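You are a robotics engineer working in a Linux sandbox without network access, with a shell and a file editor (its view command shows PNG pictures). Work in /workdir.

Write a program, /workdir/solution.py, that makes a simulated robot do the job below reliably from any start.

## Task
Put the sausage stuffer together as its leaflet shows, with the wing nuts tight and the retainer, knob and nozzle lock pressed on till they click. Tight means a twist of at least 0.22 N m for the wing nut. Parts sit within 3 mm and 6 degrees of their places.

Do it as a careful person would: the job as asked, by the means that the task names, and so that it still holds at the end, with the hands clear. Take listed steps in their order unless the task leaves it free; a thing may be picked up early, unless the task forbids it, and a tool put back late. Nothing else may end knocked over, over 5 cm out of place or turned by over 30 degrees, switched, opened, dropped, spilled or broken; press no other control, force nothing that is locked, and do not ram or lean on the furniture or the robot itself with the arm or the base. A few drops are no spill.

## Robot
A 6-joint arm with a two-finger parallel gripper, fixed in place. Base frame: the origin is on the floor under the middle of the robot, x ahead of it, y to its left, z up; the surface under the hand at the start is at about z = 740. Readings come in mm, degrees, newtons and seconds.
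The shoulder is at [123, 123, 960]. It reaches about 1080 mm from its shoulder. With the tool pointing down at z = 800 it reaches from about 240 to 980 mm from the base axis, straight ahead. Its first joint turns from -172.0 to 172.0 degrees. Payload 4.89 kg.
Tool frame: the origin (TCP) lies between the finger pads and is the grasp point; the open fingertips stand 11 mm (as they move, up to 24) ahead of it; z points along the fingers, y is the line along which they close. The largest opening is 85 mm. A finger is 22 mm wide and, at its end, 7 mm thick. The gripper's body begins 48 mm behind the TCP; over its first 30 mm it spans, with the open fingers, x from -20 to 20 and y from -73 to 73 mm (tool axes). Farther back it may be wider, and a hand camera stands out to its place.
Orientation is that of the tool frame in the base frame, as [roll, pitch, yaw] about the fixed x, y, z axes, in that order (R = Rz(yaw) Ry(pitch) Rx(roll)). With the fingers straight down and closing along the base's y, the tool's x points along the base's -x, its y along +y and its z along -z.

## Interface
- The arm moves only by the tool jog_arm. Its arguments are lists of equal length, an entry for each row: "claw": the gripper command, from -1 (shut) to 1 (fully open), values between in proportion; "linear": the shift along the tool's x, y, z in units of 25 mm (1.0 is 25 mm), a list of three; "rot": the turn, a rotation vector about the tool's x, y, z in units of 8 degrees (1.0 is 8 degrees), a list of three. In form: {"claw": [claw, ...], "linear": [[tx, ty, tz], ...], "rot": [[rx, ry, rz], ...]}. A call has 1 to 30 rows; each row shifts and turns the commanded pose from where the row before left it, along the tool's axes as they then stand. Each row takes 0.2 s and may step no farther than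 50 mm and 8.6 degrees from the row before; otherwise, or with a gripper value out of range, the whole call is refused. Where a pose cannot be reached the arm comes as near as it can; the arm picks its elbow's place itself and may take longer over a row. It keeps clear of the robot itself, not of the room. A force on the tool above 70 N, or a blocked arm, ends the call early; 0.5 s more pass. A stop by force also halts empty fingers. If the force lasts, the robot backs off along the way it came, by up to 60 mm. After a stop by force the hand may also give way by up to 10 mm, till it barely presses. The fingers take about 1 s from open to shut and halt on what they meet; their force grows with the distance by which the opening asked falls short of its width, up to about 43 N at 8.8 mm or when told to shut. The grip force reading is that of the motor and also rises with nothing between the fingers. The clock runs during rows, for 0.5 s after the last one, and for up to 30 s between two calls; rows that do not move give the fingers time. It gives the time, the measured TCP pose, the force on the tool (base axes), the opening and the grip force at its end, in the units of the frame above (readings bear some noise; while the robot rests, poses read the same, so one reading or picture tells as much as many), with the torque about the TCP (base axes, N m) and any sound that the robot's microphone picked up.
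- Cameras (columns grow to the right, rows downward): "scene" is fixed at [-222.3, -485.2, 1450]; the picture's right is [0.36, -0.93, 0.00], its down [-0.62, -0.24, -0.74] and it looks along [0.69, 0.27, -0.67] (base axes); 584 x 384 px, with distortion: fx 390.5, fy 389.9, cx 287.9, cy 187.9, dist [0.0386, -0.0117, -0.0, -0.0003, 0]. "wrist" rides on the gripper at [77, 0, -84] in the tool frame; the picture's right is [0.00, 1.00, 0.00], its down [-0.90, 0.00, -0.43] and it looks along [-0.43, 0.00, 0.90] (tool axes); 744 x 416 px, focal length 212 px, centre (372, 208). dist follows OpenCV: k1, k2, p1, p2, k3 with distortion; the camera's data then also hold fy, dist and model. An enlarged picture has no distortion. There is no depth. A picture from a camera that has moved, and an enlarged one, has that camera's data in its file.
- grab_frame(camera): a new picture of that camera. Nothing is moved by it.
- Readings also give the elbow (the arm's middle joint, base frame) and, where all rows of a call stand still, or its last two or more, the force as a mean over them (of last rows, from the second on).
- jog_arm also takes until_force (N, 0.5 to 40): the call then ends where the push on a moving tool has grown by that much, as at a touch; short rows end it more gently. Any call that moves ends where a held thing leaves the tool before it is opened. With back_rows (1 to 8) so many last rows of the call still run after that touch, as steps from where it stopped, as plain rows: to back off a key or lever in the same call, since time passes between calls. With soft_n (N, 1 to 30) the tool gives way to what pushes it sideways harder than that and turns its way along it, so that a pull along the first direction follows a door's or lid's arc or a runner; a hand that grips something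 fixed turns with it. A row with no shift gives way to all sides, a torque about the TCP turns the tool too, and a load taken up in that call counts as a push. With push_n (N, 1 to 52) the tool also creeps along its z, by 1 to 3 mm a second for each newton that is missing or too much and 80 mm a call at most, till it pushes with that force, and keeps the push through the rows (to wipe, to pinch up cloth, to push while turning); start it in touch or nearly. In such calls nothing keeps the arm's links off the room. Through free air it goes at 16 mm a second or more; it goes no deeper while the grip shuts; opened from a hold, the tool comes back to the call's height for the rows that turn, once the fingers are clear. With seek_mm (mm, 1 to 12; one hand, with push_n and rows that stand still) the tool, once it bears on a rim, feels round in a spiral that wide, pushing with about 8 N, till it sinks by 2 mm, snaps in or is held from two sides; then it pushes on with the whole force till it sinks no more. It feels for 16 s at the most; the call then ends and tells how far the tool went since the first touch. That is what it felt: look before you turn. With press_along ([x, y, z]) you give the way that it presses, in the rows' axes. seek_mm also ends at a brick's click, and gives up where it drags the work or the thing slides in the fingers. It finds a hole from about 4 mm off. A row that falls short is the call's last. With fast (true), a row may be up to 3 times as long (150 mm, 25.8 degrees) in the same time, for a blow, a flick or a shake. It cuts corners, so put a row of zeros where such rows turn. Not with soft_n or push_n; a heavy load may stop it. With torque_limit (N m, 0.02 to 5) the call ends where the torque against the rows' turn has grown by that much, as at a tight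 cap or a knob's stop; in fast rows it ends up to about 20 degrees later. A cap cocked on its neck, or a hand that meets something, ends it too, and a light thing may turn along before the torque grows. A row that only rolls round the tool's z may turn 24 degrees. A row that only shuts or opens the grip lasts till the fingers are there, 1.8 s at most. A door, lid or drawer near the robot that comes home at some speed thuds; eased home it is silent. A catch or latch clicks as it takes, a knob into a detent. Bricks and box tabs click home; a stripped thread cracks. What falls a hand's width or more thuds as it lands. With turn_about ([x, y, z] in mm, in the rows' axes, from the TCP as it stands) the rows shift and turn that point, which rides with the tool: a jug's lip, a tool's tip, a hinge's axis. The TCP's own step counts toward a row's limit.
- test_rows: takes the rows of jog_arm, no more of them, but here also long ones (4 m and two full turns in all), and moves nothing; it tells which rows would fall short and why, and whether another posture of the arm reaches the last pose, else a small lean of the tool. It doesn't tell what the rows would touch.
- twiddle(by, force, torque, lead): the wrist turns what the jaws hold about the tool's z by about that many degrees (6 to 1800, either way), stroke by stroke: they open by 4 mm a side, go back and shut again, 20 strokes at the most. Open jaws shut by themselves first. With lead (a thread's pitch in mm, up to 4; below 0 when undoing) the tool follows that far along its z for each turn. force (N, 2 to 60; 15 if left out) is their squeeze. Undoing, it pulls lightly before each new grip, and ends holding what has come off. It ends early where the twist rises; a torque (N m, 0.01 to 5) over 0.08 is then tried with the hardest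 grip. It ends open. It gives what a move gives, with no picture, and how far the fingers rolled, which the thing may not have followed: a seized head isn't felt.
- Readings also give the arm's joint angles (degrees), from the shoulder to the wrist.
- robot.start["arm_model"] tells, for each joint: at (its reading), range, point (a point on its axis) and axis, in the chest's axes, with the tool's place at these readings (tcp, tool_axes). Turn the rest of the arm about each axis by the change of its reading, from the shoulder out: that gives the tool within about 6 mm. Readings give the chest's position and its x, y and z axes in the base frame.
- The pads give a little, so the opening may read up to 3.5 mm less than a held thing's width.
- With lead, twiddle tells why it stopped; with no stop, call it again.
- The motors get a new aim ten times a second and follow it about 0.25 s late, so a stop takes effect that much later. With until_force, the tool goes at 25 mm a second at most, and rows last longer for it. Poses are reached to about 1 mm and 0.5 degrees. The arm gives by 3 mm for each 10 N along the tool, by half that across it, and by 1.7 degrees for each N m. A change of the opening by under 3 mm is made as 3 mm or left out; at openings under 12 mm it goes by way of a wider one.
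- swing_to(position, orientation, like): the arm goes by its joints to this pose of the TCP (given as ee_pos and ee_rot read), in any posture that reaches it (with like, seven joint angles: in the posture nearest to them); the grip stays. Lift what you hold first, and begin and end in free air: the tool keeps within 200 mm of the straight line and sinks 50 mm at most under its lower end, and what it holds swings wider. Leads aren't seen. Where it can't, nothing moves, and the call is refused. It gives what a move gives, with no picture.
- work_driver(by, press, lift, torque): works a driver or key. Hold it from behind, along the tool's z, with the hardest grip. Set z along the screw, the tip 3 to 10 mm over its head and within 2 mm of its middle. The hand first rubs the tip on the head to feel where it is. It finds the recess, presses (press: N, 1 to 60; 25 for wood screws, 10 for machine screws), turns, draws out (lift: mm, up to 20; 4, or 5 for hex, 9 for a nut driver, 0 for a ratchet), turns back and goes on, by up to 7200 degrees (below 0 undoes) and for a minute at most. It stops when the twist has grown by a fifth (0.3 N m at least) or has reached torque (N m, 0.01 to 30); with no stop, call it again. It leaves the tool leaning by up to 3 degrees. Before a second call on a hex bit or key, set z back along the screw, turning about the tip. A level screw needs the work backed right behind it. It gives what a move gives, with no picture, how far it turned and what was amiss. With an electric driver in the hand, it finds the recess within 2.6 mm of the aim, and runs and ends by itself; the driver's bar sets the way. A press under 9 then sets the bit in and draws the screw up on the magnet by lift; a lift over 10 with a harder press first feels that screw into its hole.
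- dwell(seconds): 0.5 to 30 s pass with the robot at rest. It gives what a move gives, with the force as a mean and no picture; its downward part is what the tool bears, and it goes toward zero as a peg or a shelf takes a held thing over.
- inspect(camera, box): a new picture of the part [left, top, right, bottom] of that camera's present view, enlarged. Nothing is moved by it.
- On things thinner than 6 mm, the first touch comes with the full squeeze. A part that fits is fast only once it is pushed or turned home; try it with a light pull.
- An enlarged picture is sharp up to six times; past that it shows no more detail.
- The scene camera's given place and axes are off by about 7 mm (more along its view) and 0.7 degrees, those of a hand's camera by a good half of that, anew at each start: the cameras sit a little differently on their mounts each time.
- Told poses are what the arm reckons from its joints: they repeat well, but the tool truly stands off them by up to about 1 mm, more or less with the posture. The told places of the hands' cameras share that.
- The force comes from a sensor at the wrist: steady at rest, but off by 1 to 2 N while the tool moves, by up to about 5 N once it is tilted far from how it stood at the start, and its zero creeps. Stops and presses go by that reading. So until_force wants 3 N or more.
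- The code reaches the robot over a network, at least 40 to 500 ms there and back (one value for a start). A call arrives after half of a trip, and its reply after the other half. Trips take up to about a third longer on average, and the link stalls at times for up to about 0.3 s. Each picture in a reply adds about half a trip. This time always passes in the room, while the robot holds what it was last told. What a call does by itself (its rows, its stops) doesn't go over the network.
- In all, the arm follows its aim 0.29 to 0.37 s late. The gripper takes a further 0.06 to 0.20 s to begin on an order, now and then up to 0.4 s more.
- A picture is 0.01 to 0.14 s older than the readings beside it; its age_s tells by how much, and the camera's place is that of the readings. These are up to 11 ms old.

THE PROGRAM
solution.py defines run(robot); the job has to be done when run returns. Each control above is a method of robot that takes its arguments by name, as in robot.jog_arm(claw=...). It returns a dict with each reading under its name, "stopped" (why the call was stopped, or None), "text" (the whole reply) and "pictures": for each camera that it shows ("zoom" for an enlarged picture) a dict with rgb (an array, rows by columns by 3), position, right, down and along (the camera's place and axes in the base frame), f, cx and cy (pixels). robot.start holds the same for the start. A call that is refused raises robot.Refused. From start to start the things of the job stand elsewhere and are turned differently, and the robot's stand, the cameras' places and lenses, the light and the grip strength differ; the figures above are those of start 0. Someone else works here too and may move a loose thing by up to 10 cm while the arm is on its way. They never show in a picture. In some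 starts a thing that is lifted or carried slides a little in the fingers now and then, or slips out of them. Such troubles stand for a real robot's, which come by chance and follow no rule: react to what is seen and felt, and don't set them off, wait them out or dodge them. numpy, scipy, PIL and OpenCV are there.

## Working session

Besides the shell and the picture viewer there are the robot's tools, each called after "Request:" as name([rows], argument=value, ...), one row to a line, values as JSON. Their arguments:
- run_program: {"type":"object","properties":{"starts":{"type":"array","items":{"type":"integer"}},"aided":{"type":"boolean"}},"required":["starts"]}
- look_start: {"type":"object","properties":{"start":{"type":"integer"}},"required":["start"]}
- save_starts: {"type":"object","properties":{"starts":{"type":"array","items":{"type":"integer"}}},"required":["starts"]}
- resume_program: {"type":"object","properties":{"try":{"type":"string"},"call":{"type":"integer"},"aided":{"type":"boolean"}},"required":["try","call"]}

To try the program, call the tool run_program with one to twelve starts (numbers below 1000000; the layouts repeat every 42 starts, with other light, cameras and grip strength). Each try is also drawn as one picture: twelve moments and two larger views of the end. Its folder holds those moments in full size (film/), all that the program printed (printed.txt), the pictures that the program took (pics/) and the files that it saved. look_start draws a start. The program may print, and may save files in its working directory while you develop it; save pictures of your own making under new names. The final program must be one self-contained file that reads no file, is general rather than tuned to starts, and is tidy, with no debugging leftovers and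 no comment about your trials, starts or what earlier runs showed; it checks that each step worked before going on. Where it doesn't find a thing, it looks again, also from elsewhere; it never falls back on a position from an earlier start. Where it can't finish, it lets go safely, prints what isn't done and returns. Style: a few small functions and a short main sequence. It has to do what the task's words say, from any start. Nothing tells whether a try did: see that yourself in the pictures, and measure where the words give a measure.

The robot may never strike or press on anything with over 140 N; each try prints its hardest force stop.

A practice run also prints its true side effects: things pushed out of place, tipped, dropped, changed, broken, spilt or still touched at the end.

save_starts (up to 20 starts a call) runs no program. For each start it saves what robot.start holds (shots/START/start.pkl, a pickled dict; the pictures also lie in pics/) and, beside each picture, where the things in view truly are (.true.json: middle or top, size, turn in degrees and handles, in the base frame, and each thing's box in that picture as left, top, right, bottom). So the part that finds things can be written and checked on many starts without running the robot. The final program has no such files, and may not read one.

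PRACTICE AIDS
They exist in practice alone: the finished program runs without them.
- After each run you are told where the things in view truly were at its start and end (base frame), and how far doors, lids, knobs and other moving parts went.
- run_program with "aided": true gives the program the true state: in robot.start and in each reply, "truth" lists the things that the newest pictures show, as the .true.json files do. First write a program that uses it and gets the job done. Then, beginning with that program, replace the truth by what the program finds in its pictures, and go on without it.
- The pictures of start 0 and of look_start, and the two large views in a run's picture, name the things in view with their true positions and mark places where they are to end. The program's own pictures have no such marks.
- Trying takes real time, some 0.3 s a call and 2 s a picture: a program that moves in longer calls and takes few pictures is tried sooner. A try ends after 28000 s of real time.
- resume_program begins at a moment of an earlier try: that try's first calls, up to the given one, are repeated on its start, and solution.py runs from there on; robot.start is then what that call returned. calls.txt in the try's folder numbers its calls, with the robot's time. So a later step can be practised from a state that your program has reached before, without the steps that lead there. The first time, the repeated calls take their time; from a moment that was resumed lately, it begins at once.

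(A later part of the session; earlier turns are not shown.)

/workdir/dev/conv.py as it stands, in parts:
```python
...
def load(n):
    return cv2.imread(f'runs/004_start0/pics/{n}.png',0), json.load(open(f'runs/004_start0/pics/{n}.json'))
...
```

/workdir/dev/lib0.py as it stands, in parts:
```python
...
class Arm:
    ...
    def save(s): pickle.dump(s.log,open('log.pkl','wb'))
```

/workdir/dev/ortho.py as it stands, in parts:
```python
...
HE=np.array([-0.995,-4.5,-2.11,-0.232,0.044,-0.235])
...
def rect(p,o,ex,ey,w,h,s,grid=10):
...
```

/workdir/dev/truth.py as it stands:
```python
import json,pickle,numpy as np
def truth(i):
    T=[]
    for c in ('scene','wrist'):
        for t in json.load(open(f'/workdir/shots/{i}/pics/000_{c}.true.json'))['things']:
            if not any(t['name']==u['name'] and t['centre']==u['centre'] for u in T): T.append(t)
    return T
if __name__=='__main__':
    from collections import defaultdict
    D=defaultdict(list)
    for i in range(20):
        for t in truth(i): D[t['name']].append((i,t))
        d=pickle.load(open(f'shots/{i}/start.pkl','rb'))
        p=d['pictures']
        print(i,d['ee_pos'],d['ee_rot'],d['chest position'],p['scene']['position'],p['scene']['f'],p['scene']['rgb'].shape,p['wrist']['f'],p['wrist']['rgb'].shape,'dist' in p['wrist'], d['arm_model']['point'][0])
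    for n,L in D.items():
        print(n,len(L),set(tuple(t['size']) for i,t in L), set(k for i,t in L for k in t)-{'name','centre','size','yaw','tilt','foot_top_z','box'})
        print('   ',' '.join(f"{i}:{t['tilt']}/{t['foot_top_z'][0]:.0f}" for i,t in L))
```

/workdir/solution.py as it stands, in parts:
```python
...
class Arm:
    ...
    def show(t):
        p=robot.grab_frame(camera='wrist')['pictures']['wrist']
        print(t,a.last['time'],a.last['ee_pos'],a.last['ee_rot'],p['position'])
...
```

Request:
run_program(starts=[1], aided=true)

```text
start 1: the program ran to its end; ended at 90 s after 94 calls; force stops 0; side effects: none; picture: runs/006_start1/film.png
truly, at the start (base frame, mm): outlet cup middle [707.0, -191.0, 774.0], turned -135.0 degrees; gasket middle [742.0, 1.0, 760.0], turned -135.0 degrees; plunger middle [887.0, -117.0, 839.0], turned -110.0 degrees; piston seal middle [682.0, -59.0, 761.0], turned -135.0 degrees; barrel middle [829.0, -235.0, 810.0], turned -24.0 degrees; cross head middle [788.0, -102.0, 756.0], turned -135.0 degrees; guide bush middle [221.0, -465.0, 760.0], turned -64.0 degrees; washer middle [328.0, -399.0, 759.0], turned -135.0 degrees; washer middle [279.0, -448.0, 759.0], turned -135.0 degrees; steel nozzle middle [264.0, -523.0, 761.0], turned -123.0 degrees; wide nozzle middle [351.0, -730.0, 792.0], turned -41.0 degrees; thin nozzle middle [397.0, -529.0, 782.0], turned 9.0 degrees; retainer disc middle [570.0, -113.0, 755.0], turned 75.0 degrees; wing nut middle [521.0, -572.0, 758.0], turned -73.0 degrees; wing nut middle [381.0, -595.0, 758.0], turned -58.0 degrees; palm knob middle [476.0, -511.0, 768.0], turned -177.0 degrees
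truly, at the end (base frame, mm): outlet cup middle [707.0, -191.0, 774.0], turned -135.0 degrees; gasket middle [742.0, 1.0, 760.0], turned -135.0 degrees; plunger middle [887.0, -117.0, 839.0], turned -110.0 degrees; piston seal middle [682.0, -59.0, 761.0], turned -135.0 degrees; barrel middle [829.0, -235.0, 810.0], turned -24.0 degrees; cross head middle [788.0, -102.0, 756.0], turned -135.0 degrees; washer middle [328.0, -399.0, 759.0], turned -135.0 degrees; steel nozzle middle [264.0, -523.0, 761.0], turned -123.0 degrees; wide nozzle middle [351.0, -730.0, 792.0], turned -41.0 degrees; thin nozzle middle [397.0, -529.0, 782.0], turned 9.0 degrees; retainer disc middle [570.0, -113.0, 755.0], turned 75.0 degrees; wing nut middle [521.0, -572.0, 758.0], turned -73.0 degrees; wing nut middle [381.0, -595.0, 758.0], turned -58.0 degrees; palm knob middle [476.0, -511.0, 768.0], turned -177.0 degrees; nozzle lock middle [243.0, -644.0, 753.0], turned 135.0 degrees
0000000018 43.1 34.4 0.1
-0.40000000000000013 44.5 25.2 0.0
-0.6000000000000001 46.1 17.2 0.0
-0.8 47.5 8.4 0.1
-1.0 49.0 0.0 33.4
-0.9 50.4 4.0 0.1
-0.8 51.8 8.0 0.0
-0.7 53.2 12.8 0.0
-0.5 54.5 20.8 0.1
0 56.1 42.8 0.0
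0.05 57.3 42.8 0.0
0.1 58.5 46.8 0.1
go t 60.5 err [0.8 0.3 0.7] [-0.1  0.2 -0.2] F [-0.4, -0.1, -0.1] None
dwell 62.1 [560.9, 120.1, 1080.7] [179.8, -0.2, -179.9] [ 483.7  120.4 1164.9]
((0, 0, 0), (0, 0, 0), 1) 63.4 [560.9, 120.1, 1080.7] [179.8, -0.2, -179.9] [ 483.7  120.4 1164.9]
((0, 0, 0), (0, 0, 0), 1) 64.7 [560.9, 120.1, 1080.7] [179.8, -0.2, -179.9] [ 483.7  120.4 1164.9]
((0.2, 0, 0), (0, 0, 0), 1) 65.9 [560.9, 120.1, 1080.7] [179.8, -0.2, -179.9] [ 483.7  120.4 1164.9]
((0.2, 0, 0), (0, 0, 0), 1) 67.2 [560.9, 120.1, 1080.7] [179.8, -0.2, -179.9] [ 483.7  120.4 1164.9]
((0.2, 0, 0), (0, 0, 0), 1) 68.4 [559.9, 120.4, 1080.8] [179.8, -0.2, -179.9] [ 482.6  120.5 1165. ]
((0.2, 0, 0), (0, 0, 0), 1) 69.7 [560.0, 120.3, 1080.7] [179.8, -0.2, -179.9] [ 482.6  120.5 1165. ]
((0.2, 0, 0), (0, 0, 0), 1) 71.1 [560.0, 120.3, 1080.7] [179.8, -0.2, -179.9] [ 482.6  120.5 1165. ]
((-0.2, 0, 0), (0, 0, 0), 1) 72.4 [560.0, 120.3, 1080.7] [179.8, -0.2, -179.9] [ 482.6  120.5 1165. ]
((-0.2, 0, 0), (0, 0, 0), 1) 73.6 [560.0, 120.3, 1080.7] [179.8, -0.2, -179.9] [ 482.6  120.5 1165. ]
((-0.2, 0, 0), (0, 0, 0), 1) 74.9 [560.0, 120.3, 1080.7] [179.8, -0.2, -179.9] [ 482.6  120.5 1165. ]
((-0.2, 0, 0), (0, 0, 0), 1) 76.2 [561.2, 120.2, 1080.6] [179.8, -0.2, -179.9] [ 483.7  120.3 1164.6]
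((-0.2, 0, 0), (0, 0, 0), 1) 77.5 [561.2, 120.3, 1080.6] [179.8, -0.2, -179.9] [ 483.6  120.4 1164.6]
((0, 2, 0), (0, 0, 0), 1) 78.7 [560.6, 122.4, 1080.7] [179.8, -0.2, -179.9] [ 483.3  122.6 1164.8]
((0, -2, 0), (0, 0, 0), 1) 79.9 [561.1, 120.0, 1080.7] [179.8, -0.2, -179.9] [ 483.7  120.2 1164.9]
((0, 0, 2), (0, 0, 0), 1) 81.4 [560.9, 120.3, 1078.4] [179.8, -0.2, -179.9] [ 483.7  120.6 1162.9]
((0, 0, -2), (0, 0, 0), 1) 82.7 [561.1, 120.3, 1080.9] [179.8, -0.2, -179.9] [ 483.6  120.5 1165.1]
((0, 20, 0), (0, 0, 0), 1) 83.9 [561.0, 139.9, 1080.5] [179.9, -0.2, -179.9] [ 483.5  140.3 1164.8]
((0, -20, 0), (0, 0, 0), 1) 85.2 [561.3, 120.5, 1080.8] [179.7, -0.2, -179.9] [ 483.8  120.4 1164.9]
((0, 20, 0), (0, 0, 0), 1) 86.4 [561.0, 139.9, 1080.5] [179.9, -0.2, -179.9] [ 483.4  139.8 1164.7]
((0, -20, 0), (0, 0, 0), 1) 87.7 [560.4, 120.1, 1080.9] [179.7, -0.2, -179.9] [ 483.   119.9 1165.1]
dwell 89.6 [560.4, 120.2, 1080.7] [179.8, -0.2, -179.9] [ 483.1  120.1 1165. ]
```

```bash
cd /workdir; d=$(ls -d runs/* | tail -1); head -36 $d/printed.txt | tr '\n' ';'; cat > dev/grip.py <<E
from ortho import *
L=pickle.load(open('$d/log.pkl','rb'))
S=Image.new('RGB',(1800,1200))
for k,tag in enumerate(('g0','g1')):
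    for i,l in enumerate([l for l in L if l['tag']==tag][:3 if k==0 else 1]+([L[7-1]] if k==0 else [])):
        R=Rot.from_euler('xyz',l['last']['ee_rot'],degrees=True).as_matrix();p=np.array(l['last']['ee_pos'])
        pic=dict(l['pic']);pic['rgb']=np.clip(pic['rgb']*1.8,0,255).astype('u1')
        import ortho; ortho.HE[:]=0
        im=rect(pic,p-R[:,2]*50,R[:,1-k],-R[:,2],200,180,3,20); j=i+4*k
        S.paste(im,(j%3*600,j//3*540))
l=[l for l in L if l['tag']=='a1'][0];S.paste(Image.fromarray(l['pic']['rgb']),(1200,540))
S.crop((0,0,1800,1080)).save('dev/m.png')
E
python3 dev/grip.py
```

```text
go t 4.7 err [ 0.3 -1.  -0.1] [0. 0. 0.] F [-0.3, 0.0, -0.1] None;go t 8.1 err [-0.5  1.4 -0.4] [-0.1 -0.1 -0.1] F [-2.2, 1.8, 0.9] None;1 9.3 85.2 0.0;0.2 11.6 51.2 0.0;-0.4 14.0 25.2 0.0;-1 16.1 0.0 30.9;1 19.0 85.2 0.0;go t 22.4 err [ 0.4 -0.9  0.9] [-0.1 -0.2  0.2] F [-2.7, 2.1, 0.4] None;1 23.6 85.2 0.0;0.2 26.0 51.2 0.0;-0.4 28.1 25.2 0.0;-1 30.2 0.0 30.7;1 33.0 85.2 0.1;1.0 34.5 85.2 0.1;0.8 35.9 76.4 0.0;0.6 37.2 68.4 0.0;0.3999999999999999 38.8 59.2 0.1;0.19999999999999996 40.4 51.2 0.0;0.0 41.8 42.4 0.1;-0.20000000000000018 43.1 34.4 0.1;-0.40000000000000013 44.5 25.2 0.0;-0.6000000000000001 46.1 17.2 0.0;-0.8 47.5 8.4 0.1;-1.0 49.0 0.0 33.4;-0.9 50.4 4.0 0.1;-0.8 51.8 8.0 0.0;-0.7 53.2 12.8 0.0;-0.5 54.5 20.8 0.1;0 56.1 42.8 0.0;0.05 57.3 42.8 0.0;0.1 58.5 46.8 0.1;go t 60.5 err [0.8 0.3 0.7] [-0.1  0.2 -0.2] F [-0.4, -0.1, -0.1] None;dwell 62.1 [560.9, 120.1, 1080.7] [179.8, -0.2, -179.9] [ 483.7  120.4 1164.9];((0, 0, 0), (0, 0, 0), 1) 63.4 [560.9, 120.1, 1080.7] [179.8, -0.2, -179.9] [ 483.7  120.4 1164.9];((0, 0, 0), (0, 0, 0), 1) 64.7 [560.9, 120.1, 1080.7] [179.8, -0.2, -179.9] [ 483.7  120.4 1164.9];((0.2, 0, 0), (0, 0, 0), 1) 65.9 [560.9, 120.1, 1080.7]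 [179.8, -0.2, -179.9] [ 483.7  120.4 1164.9];
```

View /workdir/dev/m.png

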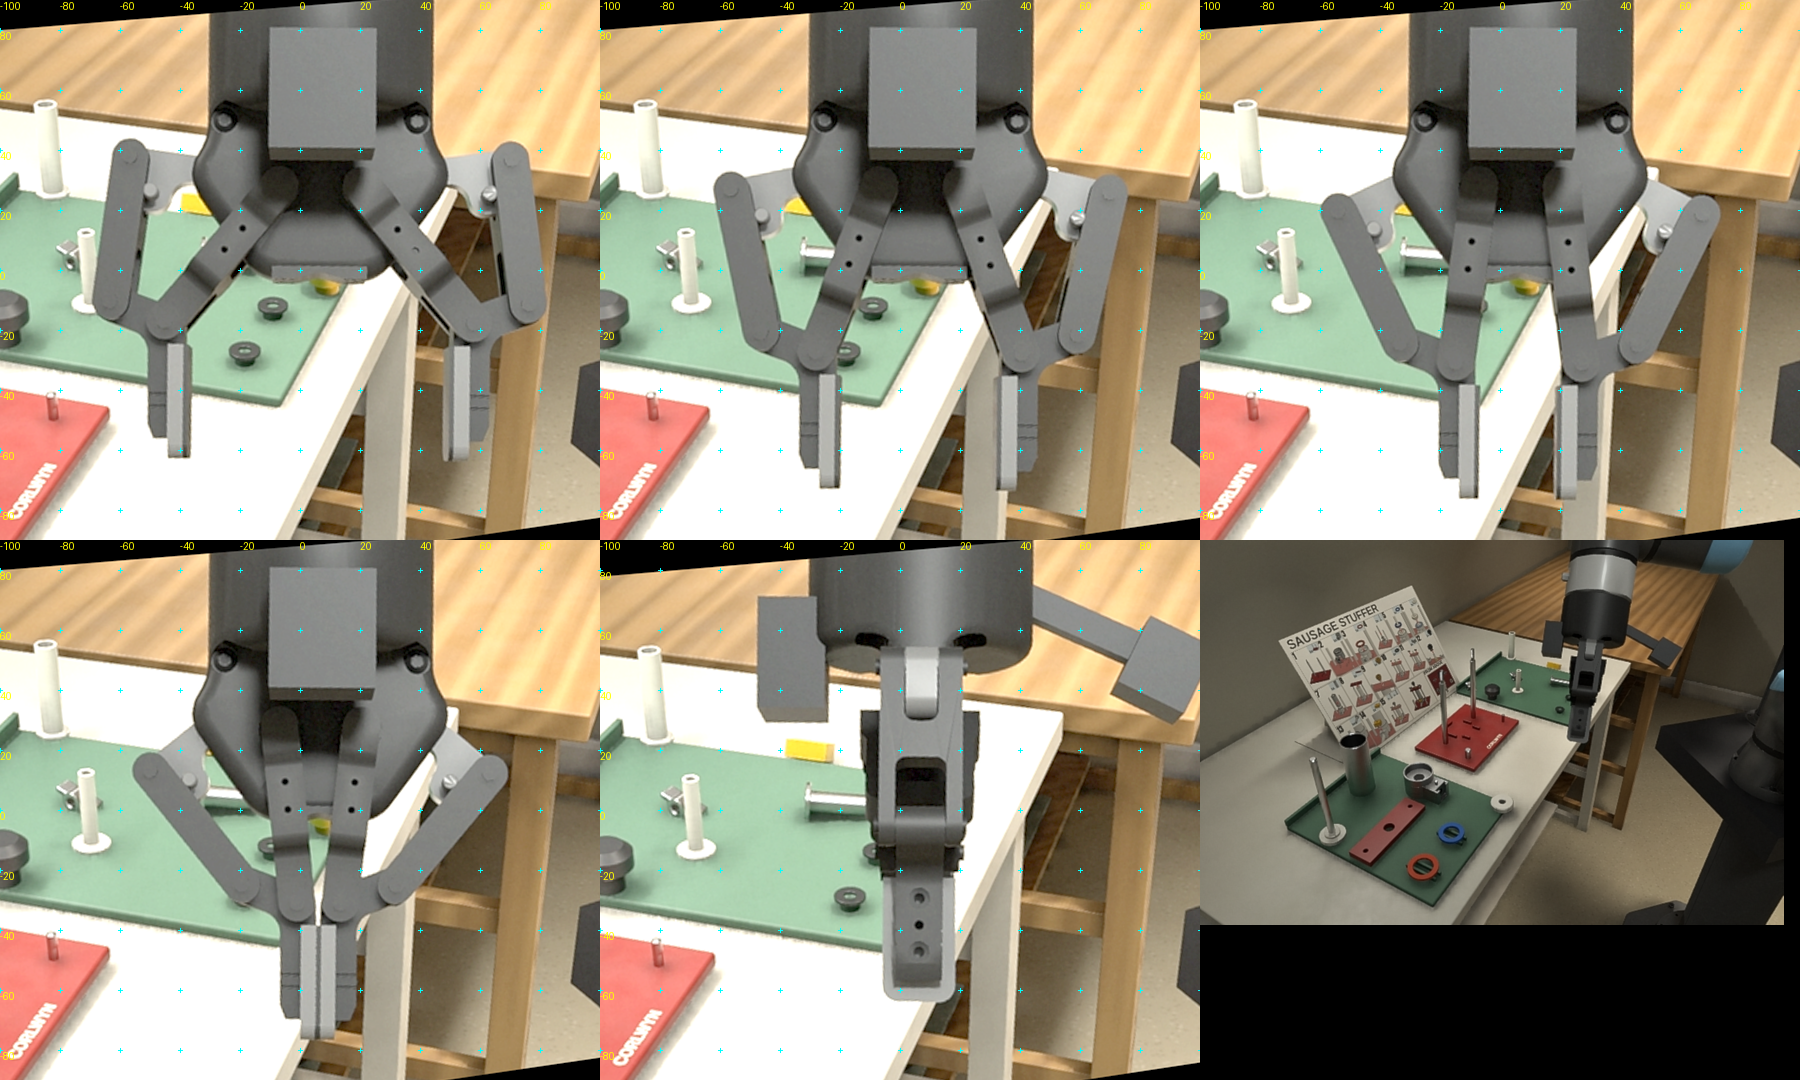

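```bash
cd /workdir
mkdir -p dev/src; cat > dev/src/a_geometry.py <<'E'
"""Assembles the sausage stuffer in the order of its leaflet.

Lengths are in mm and angles in degrees; a pose is a 4 x 4 matrix in the robot's base frame.
"""
import itertools

import cv2
import numpy as np
from scipy.spatial.transform import Rotation

X, Y, Z = np.eye(3)
TABLE_TOP, MAT_TOP, PLATE_TOP = 740.0, 750.0, 756.0


class Trouble(Exception):
    """A step did not go as planned."""


# ---------------------------------------------------------------- poses

def turn(vector):
    """Rotation matrix of a rotation vector."""
    return cv2.Rodrigues(np.radians(np.asarray(vector, float)))[0]


def twist(matrix):
    """Rotation vector of a rotation matrix."""
    return Rotation.from_matrix(matrix[:3, :3]).as_rotvec(degrees=True)


def frame(origin=(0, 0, 0), axes=None):
    pose = np.eye(4)
    pose[:3, 3] = origin
    if axes is not None:
        pose[:3, :3] = axes
    return pose


def spin(angle, axis=Z):
    return frame(axes=turn(angle * axis))


def inverse(pose):
    return frame(-pose[:3, :3].T @ pose[:3, 3], pose[:3, :3].T)


def carry(pose, points):
    return np.asarray(points, float) @ pose[:3, :3].T + pose[:3, 3]


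def raised(pose, height):
    return frame(height * Z) @ pose


def norm(vectors):
    return np.linalg.norm(vectors, axis=-1)


def unit(vectors):
    return vectors / (norm(vectors)[..., None] + 1e-12)


def heading(vector):
    return np.degrees(np.arctan2(vector[1], vector[0]))


def angle_between(a, b):
    return np.degrees(np.arccos(np.clip(unit(a) @ unit(b), -1, 1)))


# ---------------------------------------------------------------- solids
# An edge sample is a row (point, tangent, radius); with a radius it stands for the outline of a rod.

def line_samples(a, b, radius, step):
    a, b = np.array(a, float), np.array(b, float)
    count = max(1, round(norm(b - a) / step))
    points = a + np.outer((np.arange(count) + 0.5) / count, b - a)
    sides = (radius, -radius) if radius else (0,)
    return np.vstack([np.c_[points, np.tile([*unit(b - a), r], (count, 1))] for r in sides])


def circle_samples(centre, radius, step):
    count = max(8, round(2 * np.pi * radius / step))
    angle = (np.arange(count) + 0.5) * 2 * np.pi / count
    c, s, zero = np.cos(angle), np.sin(angle), np.zeros(count)
    return np.c_[np.asarray(centre) + radius * np.c_[c, s, zero], -s, c, zero, zero]


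class Tube:
    """An upright cylinder, with a bore and a bevel (width, height) round its top if given."""

    def __init__(self, radius, bottom, top, bore=0, at=(0, 0), bevel=(0, 0)):
        self.radius, self.bottom, self.top = radius, bottom, top
        self.bore, self.at, self.bevel = bore, at, bevel

    def distance(self, points):
        r, z = np.hypot(points[..., 0] - self.at[0], points[..., 1] - self.at[1]), points[..., 2]
        a = np.maximum(r - self.radius, self.bore - r) if self.bore else r - self.radius
        b = np.maximum(self.bottom - z, z - self.top)
        gap = np.hypot(np.maximum(a, 0), np.maximum(b, 0)) + np.minimum(np.maximum(a, b), 0)
        width, height = self.bevel
        if width:
            slope = ((r - self.radius + width) * height + (z - self.top) * width) / np.hypot(width, height)
            gap = np.maximum(gap, slope)
        return gap

    def edges(self, step):
        width, height = self.bevel
        rings = [(self.radius, self.bottom), (self.radius, self.top - height)]
        rings += [(self.radius - width, self.top)] if width else []
        rings += [(self.bore, self.bottom), (self.bore, self.top)] if self.bore else []
        sides = line_samples([*self.at, self.bottom], [*self.at, self.top - height], self.radius, step)
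        return np.vstack([sides] + [circle_samples([*self.at, z], r, step) for r, z in rings])


class Block:
    """A box over three ranges, its edges rounded by `soft`."""

    def __init__(self, xs, ys, zs, soft=0):
        low, high = np.sort([xs, ys, zs]).T
        self.centre, self.half, self.soft = (low + high) / 2, (high - low) / 2 - soft, soft

    def distance(self, points):
        q = np.abs(points - self.centre) - self.half
        return norm(np.maximum(q, 0)) + np.minimum(q.max(-1), 0) - self.soft

    def edges(self, step):
        lines = []
        for axis, signs in itertools.product(range(3), itertools.product((-1, 1), repeat=2)):
            ends = [self.centre + self.half * np.insert(signs, axis, end) for end in (-1, 1)]
            lines.append(line_samples(*ends, self.soft, step))
        return np.vstack(lines)


class Shape:
    """A union of solids; `marks` are further level circles (centre, radius) that show on it."""

    def __init__(self, *solids, marks=(), step=1.5):
        self.solids = solids
        samples = np.vstack([s.edges(step) for s in solids] + [circle_samples(*m, step) for m in marks])
        self.points, self.tangents, self.radii = samples[:, :3], samples[:, 3:6], samples[:, 6]
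        self.skin = np.vstack([self.outline(eye)[0] for eye in 1e4 * np.array([X + Z, Y + Z])])
        low, high = self.skin.min(0), self.skin.max(0)
        self.centre, self.reach = (low + high) / 2, norm(high - low) / 2

    def distance(self, points):
        return np.min([s.distance(points) for s in self.solids], axis=0)

    def outline(self, eye, pick=slice(None)):
        """Points and tangents of the edges as they lie for a viewer at `eye`."""
        points, tangents, radii = self.points[pick], self.tangents[pick], self.radii[pick, None]
        toward = eye - points
        toward -= tangents * (toward * tangents).sum(-1, keepdims=True)
        far = norm(toward)[..., None] + 1e-9
        sine = np.clip(radii / far, -1, 1)
        aside = sine * toward + np.sqrt(1 - sine ** 2) * np.cross(tangents, toward)
        return points + radii * aside / far, tangents

    def hides(self, points, eye):
        """Which of the points this shape hides from `eye`."""
        rays, depth = unit(eye - points), np.full(len(points), 0.7)
        nearest = ((self.centre - points) * rays).sum(1)
        end = np.minimum(norm(eye - points), nearest + self.reach)
        hidden = np.zeros(len(points), bool)
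        live = np.flatnonzero(norm(points + rays * nearest[:, None] - self.centre) < self.reach + 1)
        while len(live):
            gap = self.distance(points[live] + rays[live] * depth[live, None])
            hidden[live] = gap < -0.1
            depth[live] += np.maximum(gap, 0) + 0.8 + 0.02 * depth[live]
            live = live[~hidden[live] & (depth[live] < end[live])]
        return hidden

E
cat > dev/src/c_arm.py <<'E'

# ---------------------------------------------------------------- the arm

class Chain:
    """Kinematics of the arm in its elbow-up posture, with the lengths taken from the arm model."""

    def __init__(self, start):
        model = start["arm_model"]
        points = np.array(model["point"]) + start["chest position"]
        side = np.array(model["axis"][1])
        flat = points - np.outer(points @ side, side)
        self.root, self.offset = points[0], (points[5] - points[0]) @ side
        self.upper, self.fore = norm(flat[3] - flat[1]), norm(flat[4] - flat[3])
        wrist = points[5] + np.array(model["axis"][5]) * ((points[6] - points[5]) @ model["axis"][5])
        self.link = norm(wrist - points[5])
        self.tool = norm(np.add(model["tcp"], start["chest position"]) - wrist)
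        self.limits = np.delete(np.array(model["range"], float), 2, axis=0)

    def joints(self, pose):
        """Joint angles that reach the pose, or None."""
        x_axis, z_axis = pose[:3, 0], pose[:3, 2]
        wrist = pose[:3, 3] - self.tool * z_axis - self.root
        square = wrist[0] ** 2 + wrist[1] ** 2 - self.offset ** 2
        if square < 100 ** 2:
            return None
        base = heading(wrist) - heading([np.sqrt(square), self.offset])
        out, side = turn(base * Z).T[:2]
        link = unit(np.cross(z_axis, side))
        ahead, up = np.sqrt(square) - self.link * link @ out, wrist[2] - self.link * link[2]
        cosine = (ahead ** 2 + up ** 2 - self.upper ** 2 - self.fore ** 2) / (2 * self.upper * self.fore)
        if abs(cosine) > 1:
            return None
        bend = np.arccos(cosine)
        shoulder = heading([up, ahead]) - heading([self.upper + self.fore * cosine, self.fore * np.sin(bend)])
        elbow = np.degrees(bend)
        return np.array([base, shoulder, elbow, shoulder + elbow - heading([link @ out, -link[2]]),
                         90 + heading([z_axis @ np.cross(side, link), -z_axis @ side]),
                         heading([-link @ x_axis, -np.cross(z_axis, link) @ x_axis])])

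    def links(self, joints):
        """The tool's pose, and the places of the shoulder, the elbow and the three wrist joints."""
        base, shoulder, elbow, pitch, yaw, roll = joints
        axes = turn(base * Z)
        elbow_at = self.root + axes @ turn(shoulder * Y) @ (self.upper * Z)
        first = elbow_at + axes @ turn((shoulder + elbow) * Y) @ (self.fore * Z)
        second = first + self.offset * axes[:, 1]
        axes = axes @ turn((shoulder + elbow - pitch) * Y)
        third = second + self.link * axes[:, 0]
        axes = axes @ turn((90 - yaw) * X) @ turn(180 * Y) @ turn(roll * Z)
        return frame(third + self.tool * axes[:, 2], axes), np.array([self.root, elbow_at, first, second, third])

E
cat > dev/t1.py <<'E'
import pickle,numpy as np
exec(open('dev/src/a_geometry.py').read());exec(open('dev/src/c_arm.py').read())
np.set_printoptions(suppress=True,linewidth=200,precision=1)
for i in (0,1,9):
    c=Chain(pickle.load(open(f'shots/{i}/start.pkl','rb')));print(vars(c))
c=Chain(pickle.load(open(f'shots/0/start.pkl','rb')))
L=pickle.load(open('runs/005_start0/log.pkl','rb'))
for l in L[3:8]+L[26:30]+L[-24:]:
    T=frame(l['last']['ee_pos'],Rotation.from_euler('xyz',l['last']['ee_rot'],degrees=True).as_matrix())
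    q=c.joints(T)
    print(l['tag'],T[:3,3],q,None if q is None else (abs(q-np.delete(l['last']['joint angles'],2)).max().round(2),abs(c.links(q)[0]-T).max().round(3),(c.links(q)[1][3]-c.root).round().tolist()), l['last']['joint angles'] if q is None else '')
E
python3 dev/t1.py
```

```text
{'root': array([ 60. ,  -0.1, 959.8]), 'offset': np.float64(133.97634), 'upper': np.float64(425.0140415585902), 'fore': np.float64(392.03700079002726), 'link': np.float64(100.06205150171415), 'tool': np.float64(242.08001132743283), 'limits': array([[-170.,  170.],
       [ -95.,  112.],
       [   2.,  164.],
       [ -66.,  273.],
       [-170.,  170.],
       [-175.,  175.]])}
{'root': array([ 60.1,  -0.1, 959.9]), 'offset': np.float64(134.03832), 'upper': np.float64(425.04502279305865), 'fore': np.float64(392.0519732749636), 'link': np.float64(99.99089208588114), 'tool': np.float64(242.08000928496517), 'limits': array([[-170.,  170.],
       [ -95.,  112.],
       [   2.,  164.],
       [ -66.,  273.],
       [-170.,  170.],
       [-175.,  175.]])}
{'root': array([ 60.1,  -0.1, 959.9]), 'offset': np.float64(133.9746), 'upper': np.float64(425.0164080714101), 'fore': np.float64(391.96111965199935), 'link': np.float64(99.97551960572973), 'tool': np.float64(242.07039931002868), 'limits': array([[-170.,  170.],
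       [ -95.,  112.],
       [   2.,  164.],
       [ -66.,  273.],
       [-170.,  170.],
       [-175.,  175.]])}
base [ 477.4 -343.4 1090.8] [ -58.1    4.1   93.4   95.9   80.8 -101.8] (np.float64(0.05), np.float64(0.0), [335.0, -284.0, 373.0]) 
base [ 406.7 -223.  1075.1] [-59.6 -20.7 119.7 106.7  77.6 -57.1] (np.float64(0.07), np.float64(0.0), [235.0, -136.0, 336.0]) 
base [ 466.4  -86.8 1075.3] [-28.1 -19.3 120.4 115.   94.5  17.7] (np.float64(0.05), np.float64(0.0), [279.0, 3.0, 326.0]) 
base [ 552.5 -179.2 1075.9] [-35.4   5.4  92.9  93.   88.7  11.1] (np.float64(0.14), np.float64(0.0), [427.0, -139.0, 366.0]) 
base [ 605.3  -33.9 1074.8] [-11.3   6.4  95.1 103.9 104.5  79.8] (np.float64(0.08), np.float64(0.0), [449.0, 47.0, 345.0]) 
head [855.4   8.3 990.8] [-13.2  66.3   6.6  51.8  76.6  31.3] (np.float64(1.38), np.float64(0.0), [774.0, -44.0, 287.0]) 
head [734.8 139.5 986. ] [  4.3  25.1  85.8 120.2 100.8  49.9] (np.float64(0.07), np.float64(0.0), [535.0, 175.0, 245.0]) 
head [781.3 266.8 920.7] [ 21.1  47.9  60.1 102.5 126.6  99. ] (np.float64(0.05), np.float64(0.0), [594.0, 373.0, 164.0]) 
barrel [ 861.7   -1.1 1041.9] [-12.6  63.7   3.8  53.5  80.5  32.8] (np.float64(0.62), np.float64(0.0), [755.0, -32.0, 338.0]) 
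nut1 [ 575.7 -466.6  949.2] [-52.4  46.3  49.9  70.9  92.4  -5.5] (np.float64(0.11), np.float64(0.0), [532.0, -470.0, 251.0]) 
nut1 [ 486.7 -371.1  926.5] [-55.7  11.  116.8 141.9  87.8  -8.8] (np.float64(0.09), np.float64(0.0), [331.0, -247.0, 177.0]) 
nut1 [ 321.2 -373.5  923.7] [-92.   -5.6 142.2 147.8  54.6 -71.7] (np.float64(0.08), np.float64(0.0), [126.0, -232.0, 138.0]) 
wide [ 467.8 -481.1  982.2] [-59.8  35.1  64.5  74.8  95.5 -12.4] (np.float64(0.06), np.float64(0.0), [433.0, -478.0, 283.0]) 
wide [ 378.9 -386.   960.7] [-68.7  -0.9 123.8 136.2  84.5 -21.5] (np.float64(0.1), np.float64(0.0), [242.0, -252.0, 212.0]) 
wide [ 224.5 -388.2  958.3] [-107.5  -14.8  138.2  123.9   54.7  -88.7] (np.float64(0.1), np.float64(0.0), [62.0, -249.0, 195.0]) 
thin [ 419.  -383.5  972.6] [-59.2  20.7  87.7  83.8  95.1 -11.7] (np.float64(0.06), np.float64(0.0), [382.0, -380.0, 274.0]) 
thin [ 329.5 -287.9  951.2] [-70.2 -17.3 138.4 134.3  84.7 -23.1] (np.float64(0.1), np.float64(0.0), [197.0, -152.0, 203.0]) 
thin [ 164.  -291.1  946.9] [-130.1  -36.2  146.1   93.3   56.7 -118.4] (np.float64(0.07), np.float64(0.0), [27.0, -176.0, 210.0]) 
washer [ 389.4 -306.4  950.6] [-57.7  12.3 102.3  89.4  94.6 -10.3] (np.float64(0.05), np.float64(0.0), [352.0, -306.0, 252.0]) 
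washer [ 299.8 -211.2  926.6] [-71.  -31.3 149.4 131.4  84.3 -23.9] (np.float64(0.15), np.float64(0.0), [167.0, -75.0, 178.0]) 
washer [ 221.2 -212.3  925.4] [-115.5  -62.5  154.7   94.1   64.8  -82.5] (np.float64(0.22), np.float64(0.0), [115.0, -71.0, 181.0]) 
nut2 [ 386.4 -448.4  948.2] [-64.7  25.6  84.5  85.9  97.3 -16.6] (np.float64(0.08), np.float64(0.0), [357.0, -442.0, 248.0]) 
nut2 [ 295.5 -354.7  926.8] [-79.4  -9.1 136.8 140.   82.3 -32.1] (np.float64(0.05), np.float64(0.0), [176.0, -214.0, 180.0]) 
nut2 [ 193.5 -355.9  924.9] [-110.3  -19.5  144.9  128.1   61.8  -81.6] (np.float64(0.04), np.float64(0.0), [64.0, -213.0, 173.0]) 
bush [ 386.7 -589.7  951. ] [-69.1  42.1  57.4  75.9  99.4 -20.7] (np.float64(0.11), np.float64(0.0), [365.0, -580.0, 250.0]) 
bush [ 295.8 -496.8  927.7] [-82.6   8.7 118.8 139.4  81.5 -35.2] (np.float64(0.07), np.float64(0.0), [181.0, -355.0, 181.0]) 
bush [ 136.2 -497.   926.2] [-114.5    5.3  124.7  124.6   54.3  -98.9] (np.float64(0.05), np.float64(0.0), [-19.0, -364.0, 171.0]) 
lock [ 307.2 -416.5  947.9] [-70.3  16.5  97.7  90.8  99.9 -22. ] (np.float64(0.05), np.float64(0.0), [288.0, -405.0, 247.0]) 
lock [ 218.5 -321.2  925.1] [-93.6 -21.9 144.6 132.5  79.5 -46.1] (np.float64(0.08), np.float64(0.0), [123.0, -179.0, 183.0]) 
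lock [ 144.4 -322.6  924.2] [-120.   -29.2  147.5  118.1   65.5  -86.8] (np.float64(0.19), np.float64(0.0), [47.0, -186.0, 185.0]) 
steel [ 189.9 -493.6  941.9] [-83.5  19.2  95.6  93.9 104.6 -33.8] (np.float64(0.15), np.float64(0.0), [190.0, -477.0, 237.0]) 
steel [ 114.1 -414.2  923.3] [-105.9   -7.4  132.6  129.6   82.6  -59.1] (np.float64(0.09), np.float64(0.0), [56.0, -292.0, 195.0]) 
steel [ 114.1 -414.2  923.3] [-105.9   -7.4  132.6  129.6   82.6  -59.1] (np.float64(0.09), np.float64(0.0), [56.0, -292.0, 195.0]) 
```

```bash
cd /workdir; cat > dev/src/b_models.py <<'E'

# ---------------------------------------------------------------- the kit
# The base's frame lies on its plate between the posts: x to the right, y to the back, z up.

SIDES = (1, -1)
POST_X, PEG_X, PEG_Y = 62, 82, -73
BASE = Shape(Block((-110, 110), (-105, 55), (-12.5, 0), 3),
             *[Tube(6.4, 0, 156.3, at=(s * POST_X, 0), bevel=(0.5, 0.5)) for s in SIDES],
             *[Tube(3.9, 156.3, 184.5, at=(s * POST_X, 0), bevel=(0.8, 0.8)) for s in SIDES],
             Tube(6.55, 0, 20.5, at=(-PEG_X, PEG_Y), bevel=(1.2, 1.2)),
             Tube(3.45, 0, 20.5, at=(PEG_X, PEG_Y), bevel=(1.2, 1.2)), step=3)


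# ---------------------------------------------------------------- the gripper, in the tool's frame

CAMERA_MOUNT = frame((77, 0, -84.2), turn(90 * Z) @ turn(-25.5 * X))


def fingertip(gap):
    """How far the fingertips stand ahead of the TCP at this opening."""
    return np.sqrt(57.15 ** 2 - (gap / 2 - 5.2) ** 2) - 32.3


def finger_shape(gap):
    """The fingers as they block the hand camera's view."""
    tip, inner = fingertip(gap), gap / 2
    pads = [Block((-12, 12), (s * (inner - 0.5), s * (inner + 8)), (tip - 38, tip + 1)) for s in SIDES]
    backs = [Block((-9, 9), (s * (inner + 6), s * (inner + 15)), (tip - 40, tip - 5)) for s in SIDES]
    links = [Block((-18, 18), (s * inner, s * 75), (-90, tip - 36)) for s in SIDES]
    return Shape(*pads, *backs, *links, Block((-21, 21), (-45, 45), (-90, -46)), step=50)

E
cat >> dev/src/c_arm.py <<'E'

class Arm:
    """Moves the tool through poses, keeping count of the pose that was last commanded."""

    def __init__(self, robot):
        self.robot, self.chain, self.claw = robot, Chain(robot.start), 1.0
        self.note(robot.start)
        self.aim = self.pose

    def note(self, reading):
        self.reading, self.gap = reading, reading["finger_gap"]
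        self.pose = frame(reading["ee_pos"], Rotation.from_euler("xyz", reading["ee_rot"], degrees=True).as_matrix())
        self.joints = np.delete(reading["joint angles"], 2)
        return reading

    @staticmethod
    def steps(start, poses, stride, swing=8.0):
        """Rows (shift, turn) that lead straight from pose to pose."""
        rows = []
        for end in poses:
            shift, rotation = end[:3, 3] - start[:3, 3], twist(inverse(start) @ end)
            count = int(np.ceil(max(norm(shift) / stride, norm(rotation) / swing, 0.1)))
            rows += [((start[:3, :3] @ turn(rotation * i / count)).T @ shift / count, rotation / count)
                     for i in range(count)]
            start = end
        return rows

    def arguments(self, rows):
        return dict(claw=[self.claw] * len(rows), linear=[(shift / 25).tolist() for shift, _ in rows],
                    rot=[(rotation / 8).tolist() for _, rotation in rows])

    def follow(self, poses, stride=48.0, pause=0, **options):
        """Go through the poses, then stand for `pause` rows. Returns the last reading."""
        rows = self.steps(self.aim, poses, stride) + [(0 * Z, 0 * Z)] * pause
        for first in range(0, len(rows), 30):
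            self.note(self.robot.jog_arm(**self.arguments(rows[first:first + 30]), **options))
            if self.reading["stopped"]:
                break
        self.aim = poses[-1] if poses else self.aim
        miss = inverse(self.aim) @ self.pose
        if self.reading["stopped"] or norm(miss[:3, 3]) > 3 or norm(twist(miss)) > 1.5:
            self.aim = self.pose
        return self.reading

    def can_follow(self, poses):
        """Whether the robot itself sees no bar to going through the poses."""
        keep = np.unique(np.linspace(0, len(poses) - 1, min(len(poses), 30)).round().astype(int))
        rows = self.steps(self.aim, [poses[i] for i in keep], 1e4, 360)
        return "would fall short" not in self.robot.test_rows(**self.arguments(rows))

    def sweep(self, start, end):
        """Poses on the way from start to end with all joints turning evenly."""
        a, b = self.chain.joints(start), self.chain.joints(end)
        count = int(np.ceil(max(norm(end[:3, 3] - start[:3, 3]) / 40, np.abs(b - a).max() / 7, 1)))
        while True:
            poses = [self.chain.links(a + (b - a) * (i + 1) / count)[0] for i in range(count)]
            if len(self.steps(start, poses, 48)) == count:
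                return poses
            count += 1

    def open_to(self, gap):
        self.claw = float(np.clip(gap / 42.6 - 1, -1, 1))
        return self.follow([], pause=1)

E
cat > dev/src/d_vision.py <<'E'

# ---------------------------------------------------------------- pictures

class View:
    """One picture, the pose of its camera, and what stands in the way of that camera."""

    def __init__(self, picture, tool=None, mount=None, blockers=()):
        self.rgb, self.blockers, self.tool = picture["rgb"], list(blockers), tool
        self.image = cv2.GaussianBlur(self.rgb.astype("f4"), (0, 0), 0.8)
        self.f, self.centre = picture["f"], np.array([picture["cx"], picture["cy"]]) - 0.5
        self.size = np.array(self.rgb.shape[1::-1])
        axes = Rotation.from_matrix(np.array([picture["right"], picture["down"], picture["along"]]).T).as_matrix()
        self.pose = frame(picture["position"], axes)
        if tool is not None:
            # The camera's axes are told more finely than the tool's.
            self.tool = frame(tool[:3, 3], axes @ CAMERA_MOUNT[:3, :3].T)
            self.pose = self.tool @ mount

    def pixels(self, local):
        return self.f * local[..., :2] / np.maximum(local[..., 2:], 1e-3) + self.centre

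    def locate(self, points):
        return self.pixels(carry(inverse(self.pose), points))

    def frames(self, pixels, margin=3):
        return ((pixels > margin) & (pixels < self.size - 1 - margin)).all(-1)

    def on_level(self, pixels, height):
        """Where the pixels' rays meet a level plane."""
        flat = (np.asarray(pixels, float) - self.centre) / self.f
        rays = np.concatenate([flat, np.ones_like(flat[..., :1])], -1) @ self.pose[:3, :3].T
        return self.pose[:3, 3] + rays * (height - self.pose[2, 3]) / np.minimum(rays[..., 2:], -1e-3)

    def sample(self, pixels):
        return cv2.remap(self.image, pixels.astype("f4"), None, cv2.INTER_LINEAR, borderMode=cv2.BORDER_REPLICATE)

    def visible(self, shape, pose):
        """Indices of the shape's edge samples that this view would show."""
        eye = carry(inverse(pose), self.pose[:3, 3])
        points, tangents = shape.outline(eye)
        crosswise = np.abs((unit(eye - points) * tangents).sum(1)) < 0.95
        keep = np.flatnonzero(crosswise & self.frames(self.locate(carry(pose, points))))
        keep = keep[~shape.hides(points[keep], eye)]
        for other, place in self.blockers:
            into = inverse(place) @ pose
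            keep = keep[~other.hides(carry(into, points[keep]), carry(into, eye))]
        return keep

    def project(self, shape, pose, pick):
        """Edge samples in the camera's frame, their pixels, and their normals in the picture."""
        into = inverse(self.pose) @ pose
        points, tangents = shape.outline(inverse(into)[:3, 3], pick)
        local, tangents = carry(into, points), tangents @ into[:3, :3].T
        along = unit(tangents[:, :2] - local[:, :2] * tangents[:, 2:] / local[:, 2:])
        return local, self.pixels(local), along[:, ::-1] * [-1, 1]

    def search(self, pixels, normals, reach):
        """Offset along each normal to the likeliest edge within about `reach` pixels, and its strength (0 to 1)."""
        steps = np.arange(-np.ceil(reach) - 2, np.ceil(reach) + 3)
        lines = pixels[:, None] + steps[:, None] * normals[:, None]
        along = normals[:, None, ::-1] * [-1, 1]
        profile = sum(self.sample(lines + k * along) for k in (-1.5, 0, 1.5)) / 3
        slope = norm(profile[:, 2:] - profile[:, :-2]) / 2
        before, peak, after = slope[:, :-2], slope[:, 1:-1], slope[:, 2:]
        strength = peak ** 2 / (peak + 1.5 + 0.02 * norm(profile[:, 2:-2])) ** 2 * ((peak >= before) & (peak > after))
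        offset = steps[2:-2] + np.clip(0.5 * (after - before) / np.maximum(2 * peak - before - after, 1e-6), -1, 1)
        best = np.arange(len(pixels)), (strength * np.exp(-(offset / reach) ** 2)).argmax(1)
        return offset[best], strength[best]


def edge_equations(view, shape, pose, pick, reach):
    """Weighted equations for small shifts and turns of the shape and of the camera, each in its own frame."""
    local, pixels, normals = view.project(shape, pose, pick)
    offset, strength = view.search(pixels, normals, reach)
    pull = view.f / local[:, 2:] * np.c_[normals, -(normals * local[:, :2]).sum(1) / local[:, 2]]
    into = inverse(pose) @ view.pose
    own, lever = pull @ into[:3, :3].T, carry(into, local) - shape.centre
    rows = np.c_[own, np.radians(np.cross(lever, own)), -pull, -np.radians(np.cross(local, pull)), offset]
    return rows * np.sqrt(strength / (1 + (2.5 * offset / reach) ** 2))[:, None]


def nudged(pose, change, centre=0 * Z):
    """The pose shifted and turned (about `centre`) in its own frame."""
    return pose @ frame(centre + change[:3], turn(change[3:6])) @ frame(-centre)


def solve(rows, drift, spread):
    """Least-squares change, held by a prior of width `spread` from which the estimate is `drift` away."""
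    a, b, stiffness = rows[:, :len(spread)], rows[:, -1], 1 / np.square(spread)
    return np.linalg.solve(a.T @ a + np.diag(stiffness), a.T @ b - stiffness * drift)


def fit(shape, pose, views, reaches=(3, 2, 1, 0.6, 0.4), spread=(3, 3, 3, 8, 8, 8)):
    """Bring the shape's edges onto those in the pictures; `reaches` are the search widths in mm."""
    drift = np.zeros(6)
    for reach in reaches:
        picks = [(view, view.visible(shape, pose)) for view in views]
        for _ in range(2):
            rows = [edge_equations(view, shape, pose, pick, max(1.5, reach * view.f / norm(view.pose[:3, 3] - pose[:3, 3])))
                    for view, pick in picks if len(pick)]
            if not rows:
                return pose
            change = solve(np.vstack(rows), drift, spread)
            pose, drift = nudged(pose, change, shape.centre), drift + change
    return pose


def agreement(shape, pose, views):
    """The share (0 to 1) of the shape's visible edges that the pictures bear out."""
    marks = [np.zeros(20)]
    for view in views:
        pick = view.visible(shape, pose)
        if len(pick):
            local, pixels, normals = view.project(shape, pose, pick)
            reach = max(1.2, 0.5 * view.f / local[:, 2].mean())
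            offset, strength = view.search(pixels, normals, reach)
            marks.append(np.minimum(strength / 0.4, 1) * (np.abs(offset) < reach))
    return np.concatenate(marks).mean()

E
cat > dev/src/e_setup.py <<'E'

# ---------------------------------------------------------------- looking

def tool_axes(toward, tilt=0.0):
    """Fingers down with the camera facing the heading `toward`, then swung that way by `tilt`."""
    return turn(toward * Z) @ turn((180 - tilt) * Y)


def viewpoint(target, toward, pitch, distance, tilt=None):
    """Tool pose whose camera sees the target along the heading `toward`, `pitch` away from straight down."""
    axes = tool_axes(toward, pitch - 15 if tilt is None else tilt)
    return frame(target - distance * tool_axes(toward, pitch)[:, 2] - axes @ CAMERA_MOUNT[:3, 3], axes)


class Eye:
    """The hand camera."""

    def __init__(self, arm):
        self.arm, self.mount = arm, CAMERA_MOUNT
        picture = arm.robot.start["pictures"]["wrist"]
        self.f, self.size = picture["f"], np.array(picture["rgb"].shape[1::-1])

    def shoot(self, target, radius):
        """A picture that is enlarged to hold a ball of this radius round the target."""
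        local = carry(inverse(self.arm.pose @ self.mount), target)
        zoom = np.clip(self.size[1] / 2 / (self.f * radius * norm(local) / local[2] ** 2), 1.05, 6)
        half = self.size / 2 / zoom
        middle = np.clip(self.size / 2 + self.f * local[:2] / local[2], half, self.size - half)
        reply = self.arm.robot.inspect(camera="wrist", box=np.r_[middle - half, middle + half].tolist())
        return View(reply["pictures"]["zoom"], self.arm.pose, self.mount, [(finger_shape(self.arm.gap), self.arm.pose)])

    def calibrate(self, base, views):
        """Find the base's pose and the camera's seat on the hand together. Returns the base's pose."""
        drift, spread = np.zeros(12), (20, 20, 2, 0.02, 0.02, 10, 10, 10, 10, 1, 1, 1)
        for reach in (12, 8, 6, 4, 3, 2, 2, 1.5, 1.5, 1.5):
            rows = [edge_equations(view, BASE, base, view.visible(BASE, base), reach) for view in views]
            change = solve(np.vstack(rows), drift, spread)
            base, self.mount, drift = nudged(base, change, BASE.centre), nudged(self.mount, change[6:]), drift + change
            for view in views:
                view.pose = view.tool @ self.mount
        return base


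def red_plate(view):
    """Rough pose of the base from the largest red patch of its size, or None."""
    red, green, blue = np.moveaxis(view.image + 4, 2, 0)
    mask = ((red > 1.65 * green) & (red > 1.65 * blue) & (green < 1.35 * blue)).astype("u1")
    mask = cv2.morphologyEx(mask, cv2.MORPH_CLOSE, np.ones((7, 7), "u1"))
    mask = cv2.morphologyEx(mask, cv2.MORPH_OPEN, np.ones((9, 9), "u1"))
    outlines = cv2.findContours(mask, cv2.RETR_EXTERNAL, cv2.CHAIN_APPROX_NONE)[0]
    for outline in sorted(outlines, key=cv2.contourArea, reverse=True):
        corners = cv2.boxPoints(cv2.minAreaRect(view.on_level(outline[:, 0], PLATE_TOP - 3)[:, :2].astype("f4")))
        short, long = sorted([corners[1] - corners[0], corners[2] - corners[1]], key=norm)
        if 130 < norm(short) < 200 and 195 < norm(long) < 270:
            middle = corners.mean(0)
            back = heading(short * np.sign(short @ middle))
            return frame([*middle, PLATE_TOP], turn((back - 90) * Z)) @ frame(25 * Y)
    return None

E
cat > dev/build.py <<'E'
import sys,glob
parts=sorted(glob.glob('/workdir/dev/src/*.py'))
if len(sys.argv)>2: parts=[p for p in parts if p.split('/')[-1][0] in sys.argv[2]]
src=''.join(open(p).read() for p in parts).rstrip('\n')+'\n'
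if len(sys.argv)>1: src+='\n\n'+open(sys.argv[1]).read()
open('/workdir/solution.py','w').write(src)
E
cat > dev/load.py <<'E'
import glob,pickle,sys,json,time
from PIL import Image,ImageDraw
for _p in sorted(glob.glob('/workdir/dev/src/*.py')): exec(compile(open(_p).read(),_p,'exec'))
np.set_printoptions(suppress=True,linewidth=200,precision=2)
def draw(view,items,gamma=0.7,scale=1):
    im=(255*(view.rgb/255.)**gamma).astype('u1')
    if scale!=1: im=cv2.resize(im,None,fx=scale,fy=scale,interpolation=cv2.INTER_CUBIC)
    for shape,pose in items:
        k=view.visible(shape,pose)
        if len(k):
            for u,v in ((view.project(shape,pose,k)[1]+.5)*scale).astype(int): im[v:v+1+(scale>1),u:u+1+(scale>1)]=(0,255,255)
    return im
def crop(view,shape,pose,size=300,show=True,pad=.6):
    im=draw(view,[(shape,pose)] if show else [],scale=2);uv=view.locate(carry(pose,shape.skin))*2;c=(uv.min(0)+uv.max(0))/2;r=min((uv.max(0)-uv.min(0)).max()*pad,800)
    return Image.fromarray(im).crop((c[0]-r,c[1]-r,c[0]+r,c[1]+r)).resize((size,size),Image.LANCZOS).rotate(180)
def sheet(ims,cols,out='/workdir/dev/m.png',labels=None):
    ims=[Image.fromarray(i) if isinstance(i,np.ndarray) else i for i in ims]
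    w=max(i.width for i in ims);h=max(i.height for i in ims);S=Image.new('RGB',(cols*w,h*((len(ims)+cols-1)//cols)))
    for k,im in enumerate(ims):
        S.paste(im,(k%cols*w,k//cols*h))
        if labels: ImageDraw.Draw(S).text((k%cols*w+3,k//cols*h+2),str(labels[k]),fill=(255,255,0))
    S.save(out)
E
cat > dev/t2.py <<'E'
exec(open('dev/load.py').read())
from truth import truth
for i in range(20):
    s=pickle.load(open(f'shots/{i}/start.pkl','rb'));o=[]
    for c in('scene','wrist'):
        b=red_plate(View(s['pictures'][c]));o.append(None if b is None else np.r_[b[:2,3],heading(b[:3,0])].round())
    T={t['name']:t for t in truth(i)}
    print(i,*o,T['gasket']['yaw'],T['washer']['yaw'])
E
python3 dev/t2.py
```

```text
0 [ 621. -267. -135.] [ 633. -277. -135.] -136.0 -137.0
1 [ 589. -367. -136.] [ 593. -377. -135.] -135.0 -135.0
2 [ 487. -342. -135.] [ 490. -346. -136.] -135.0 -135.0
3 None [ 696. -276. -135.] -132.0 -135.0
4 [ 597. -316. -135.] [ 589. -309. -135.] -135.0 -134.0
5 [ 734. -375. -135.] [ 747. -387. -131.] -137.0 -135.0
6 [ 516. -373. -135.] [ 519. -382. -135.] -137.0 -138.0
7 [ 724. -293. -135.] [ 742. -309. -136.] -133.0 -135.0
8 [ 567. -467. -135.] [ 596. -447. -135.] -132.0 -135.0
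9 [ 580. -304. -135.] [ 591. -301. -135.] -135.0 -135.0
10 [ 765. -353. -135.] [ 767. -348. -135.] -135.0 -133.0
11 [ 624. -281. -135.] [ 628. -281. -132.] -135.0 -135.0
12 [ 574. -349. -135.] [ 565. -352. -136.] -135.0 -135.0
13 [ 628. -338. -135.] [ 631. -354. -135.] -131.0 -135.0
14 [ 596. -310. -135.] [ 598. -305. -135.] -132.0 -137.0
15 [ 654. -314. -134.] None -135.0 -135.0
16 [ 596. -244. -135.] None -135.0 -135.0
17 [ 639. -228. -134.] [ 662. -235. -135.] -133.0 -135.0
18 [ 743. -380. -134.] [ 733. -382. -135.] -135.0 -135.0
19 [ 625. -342. -135.] [ 627. -339. -135.] -133.0 -135.0
```

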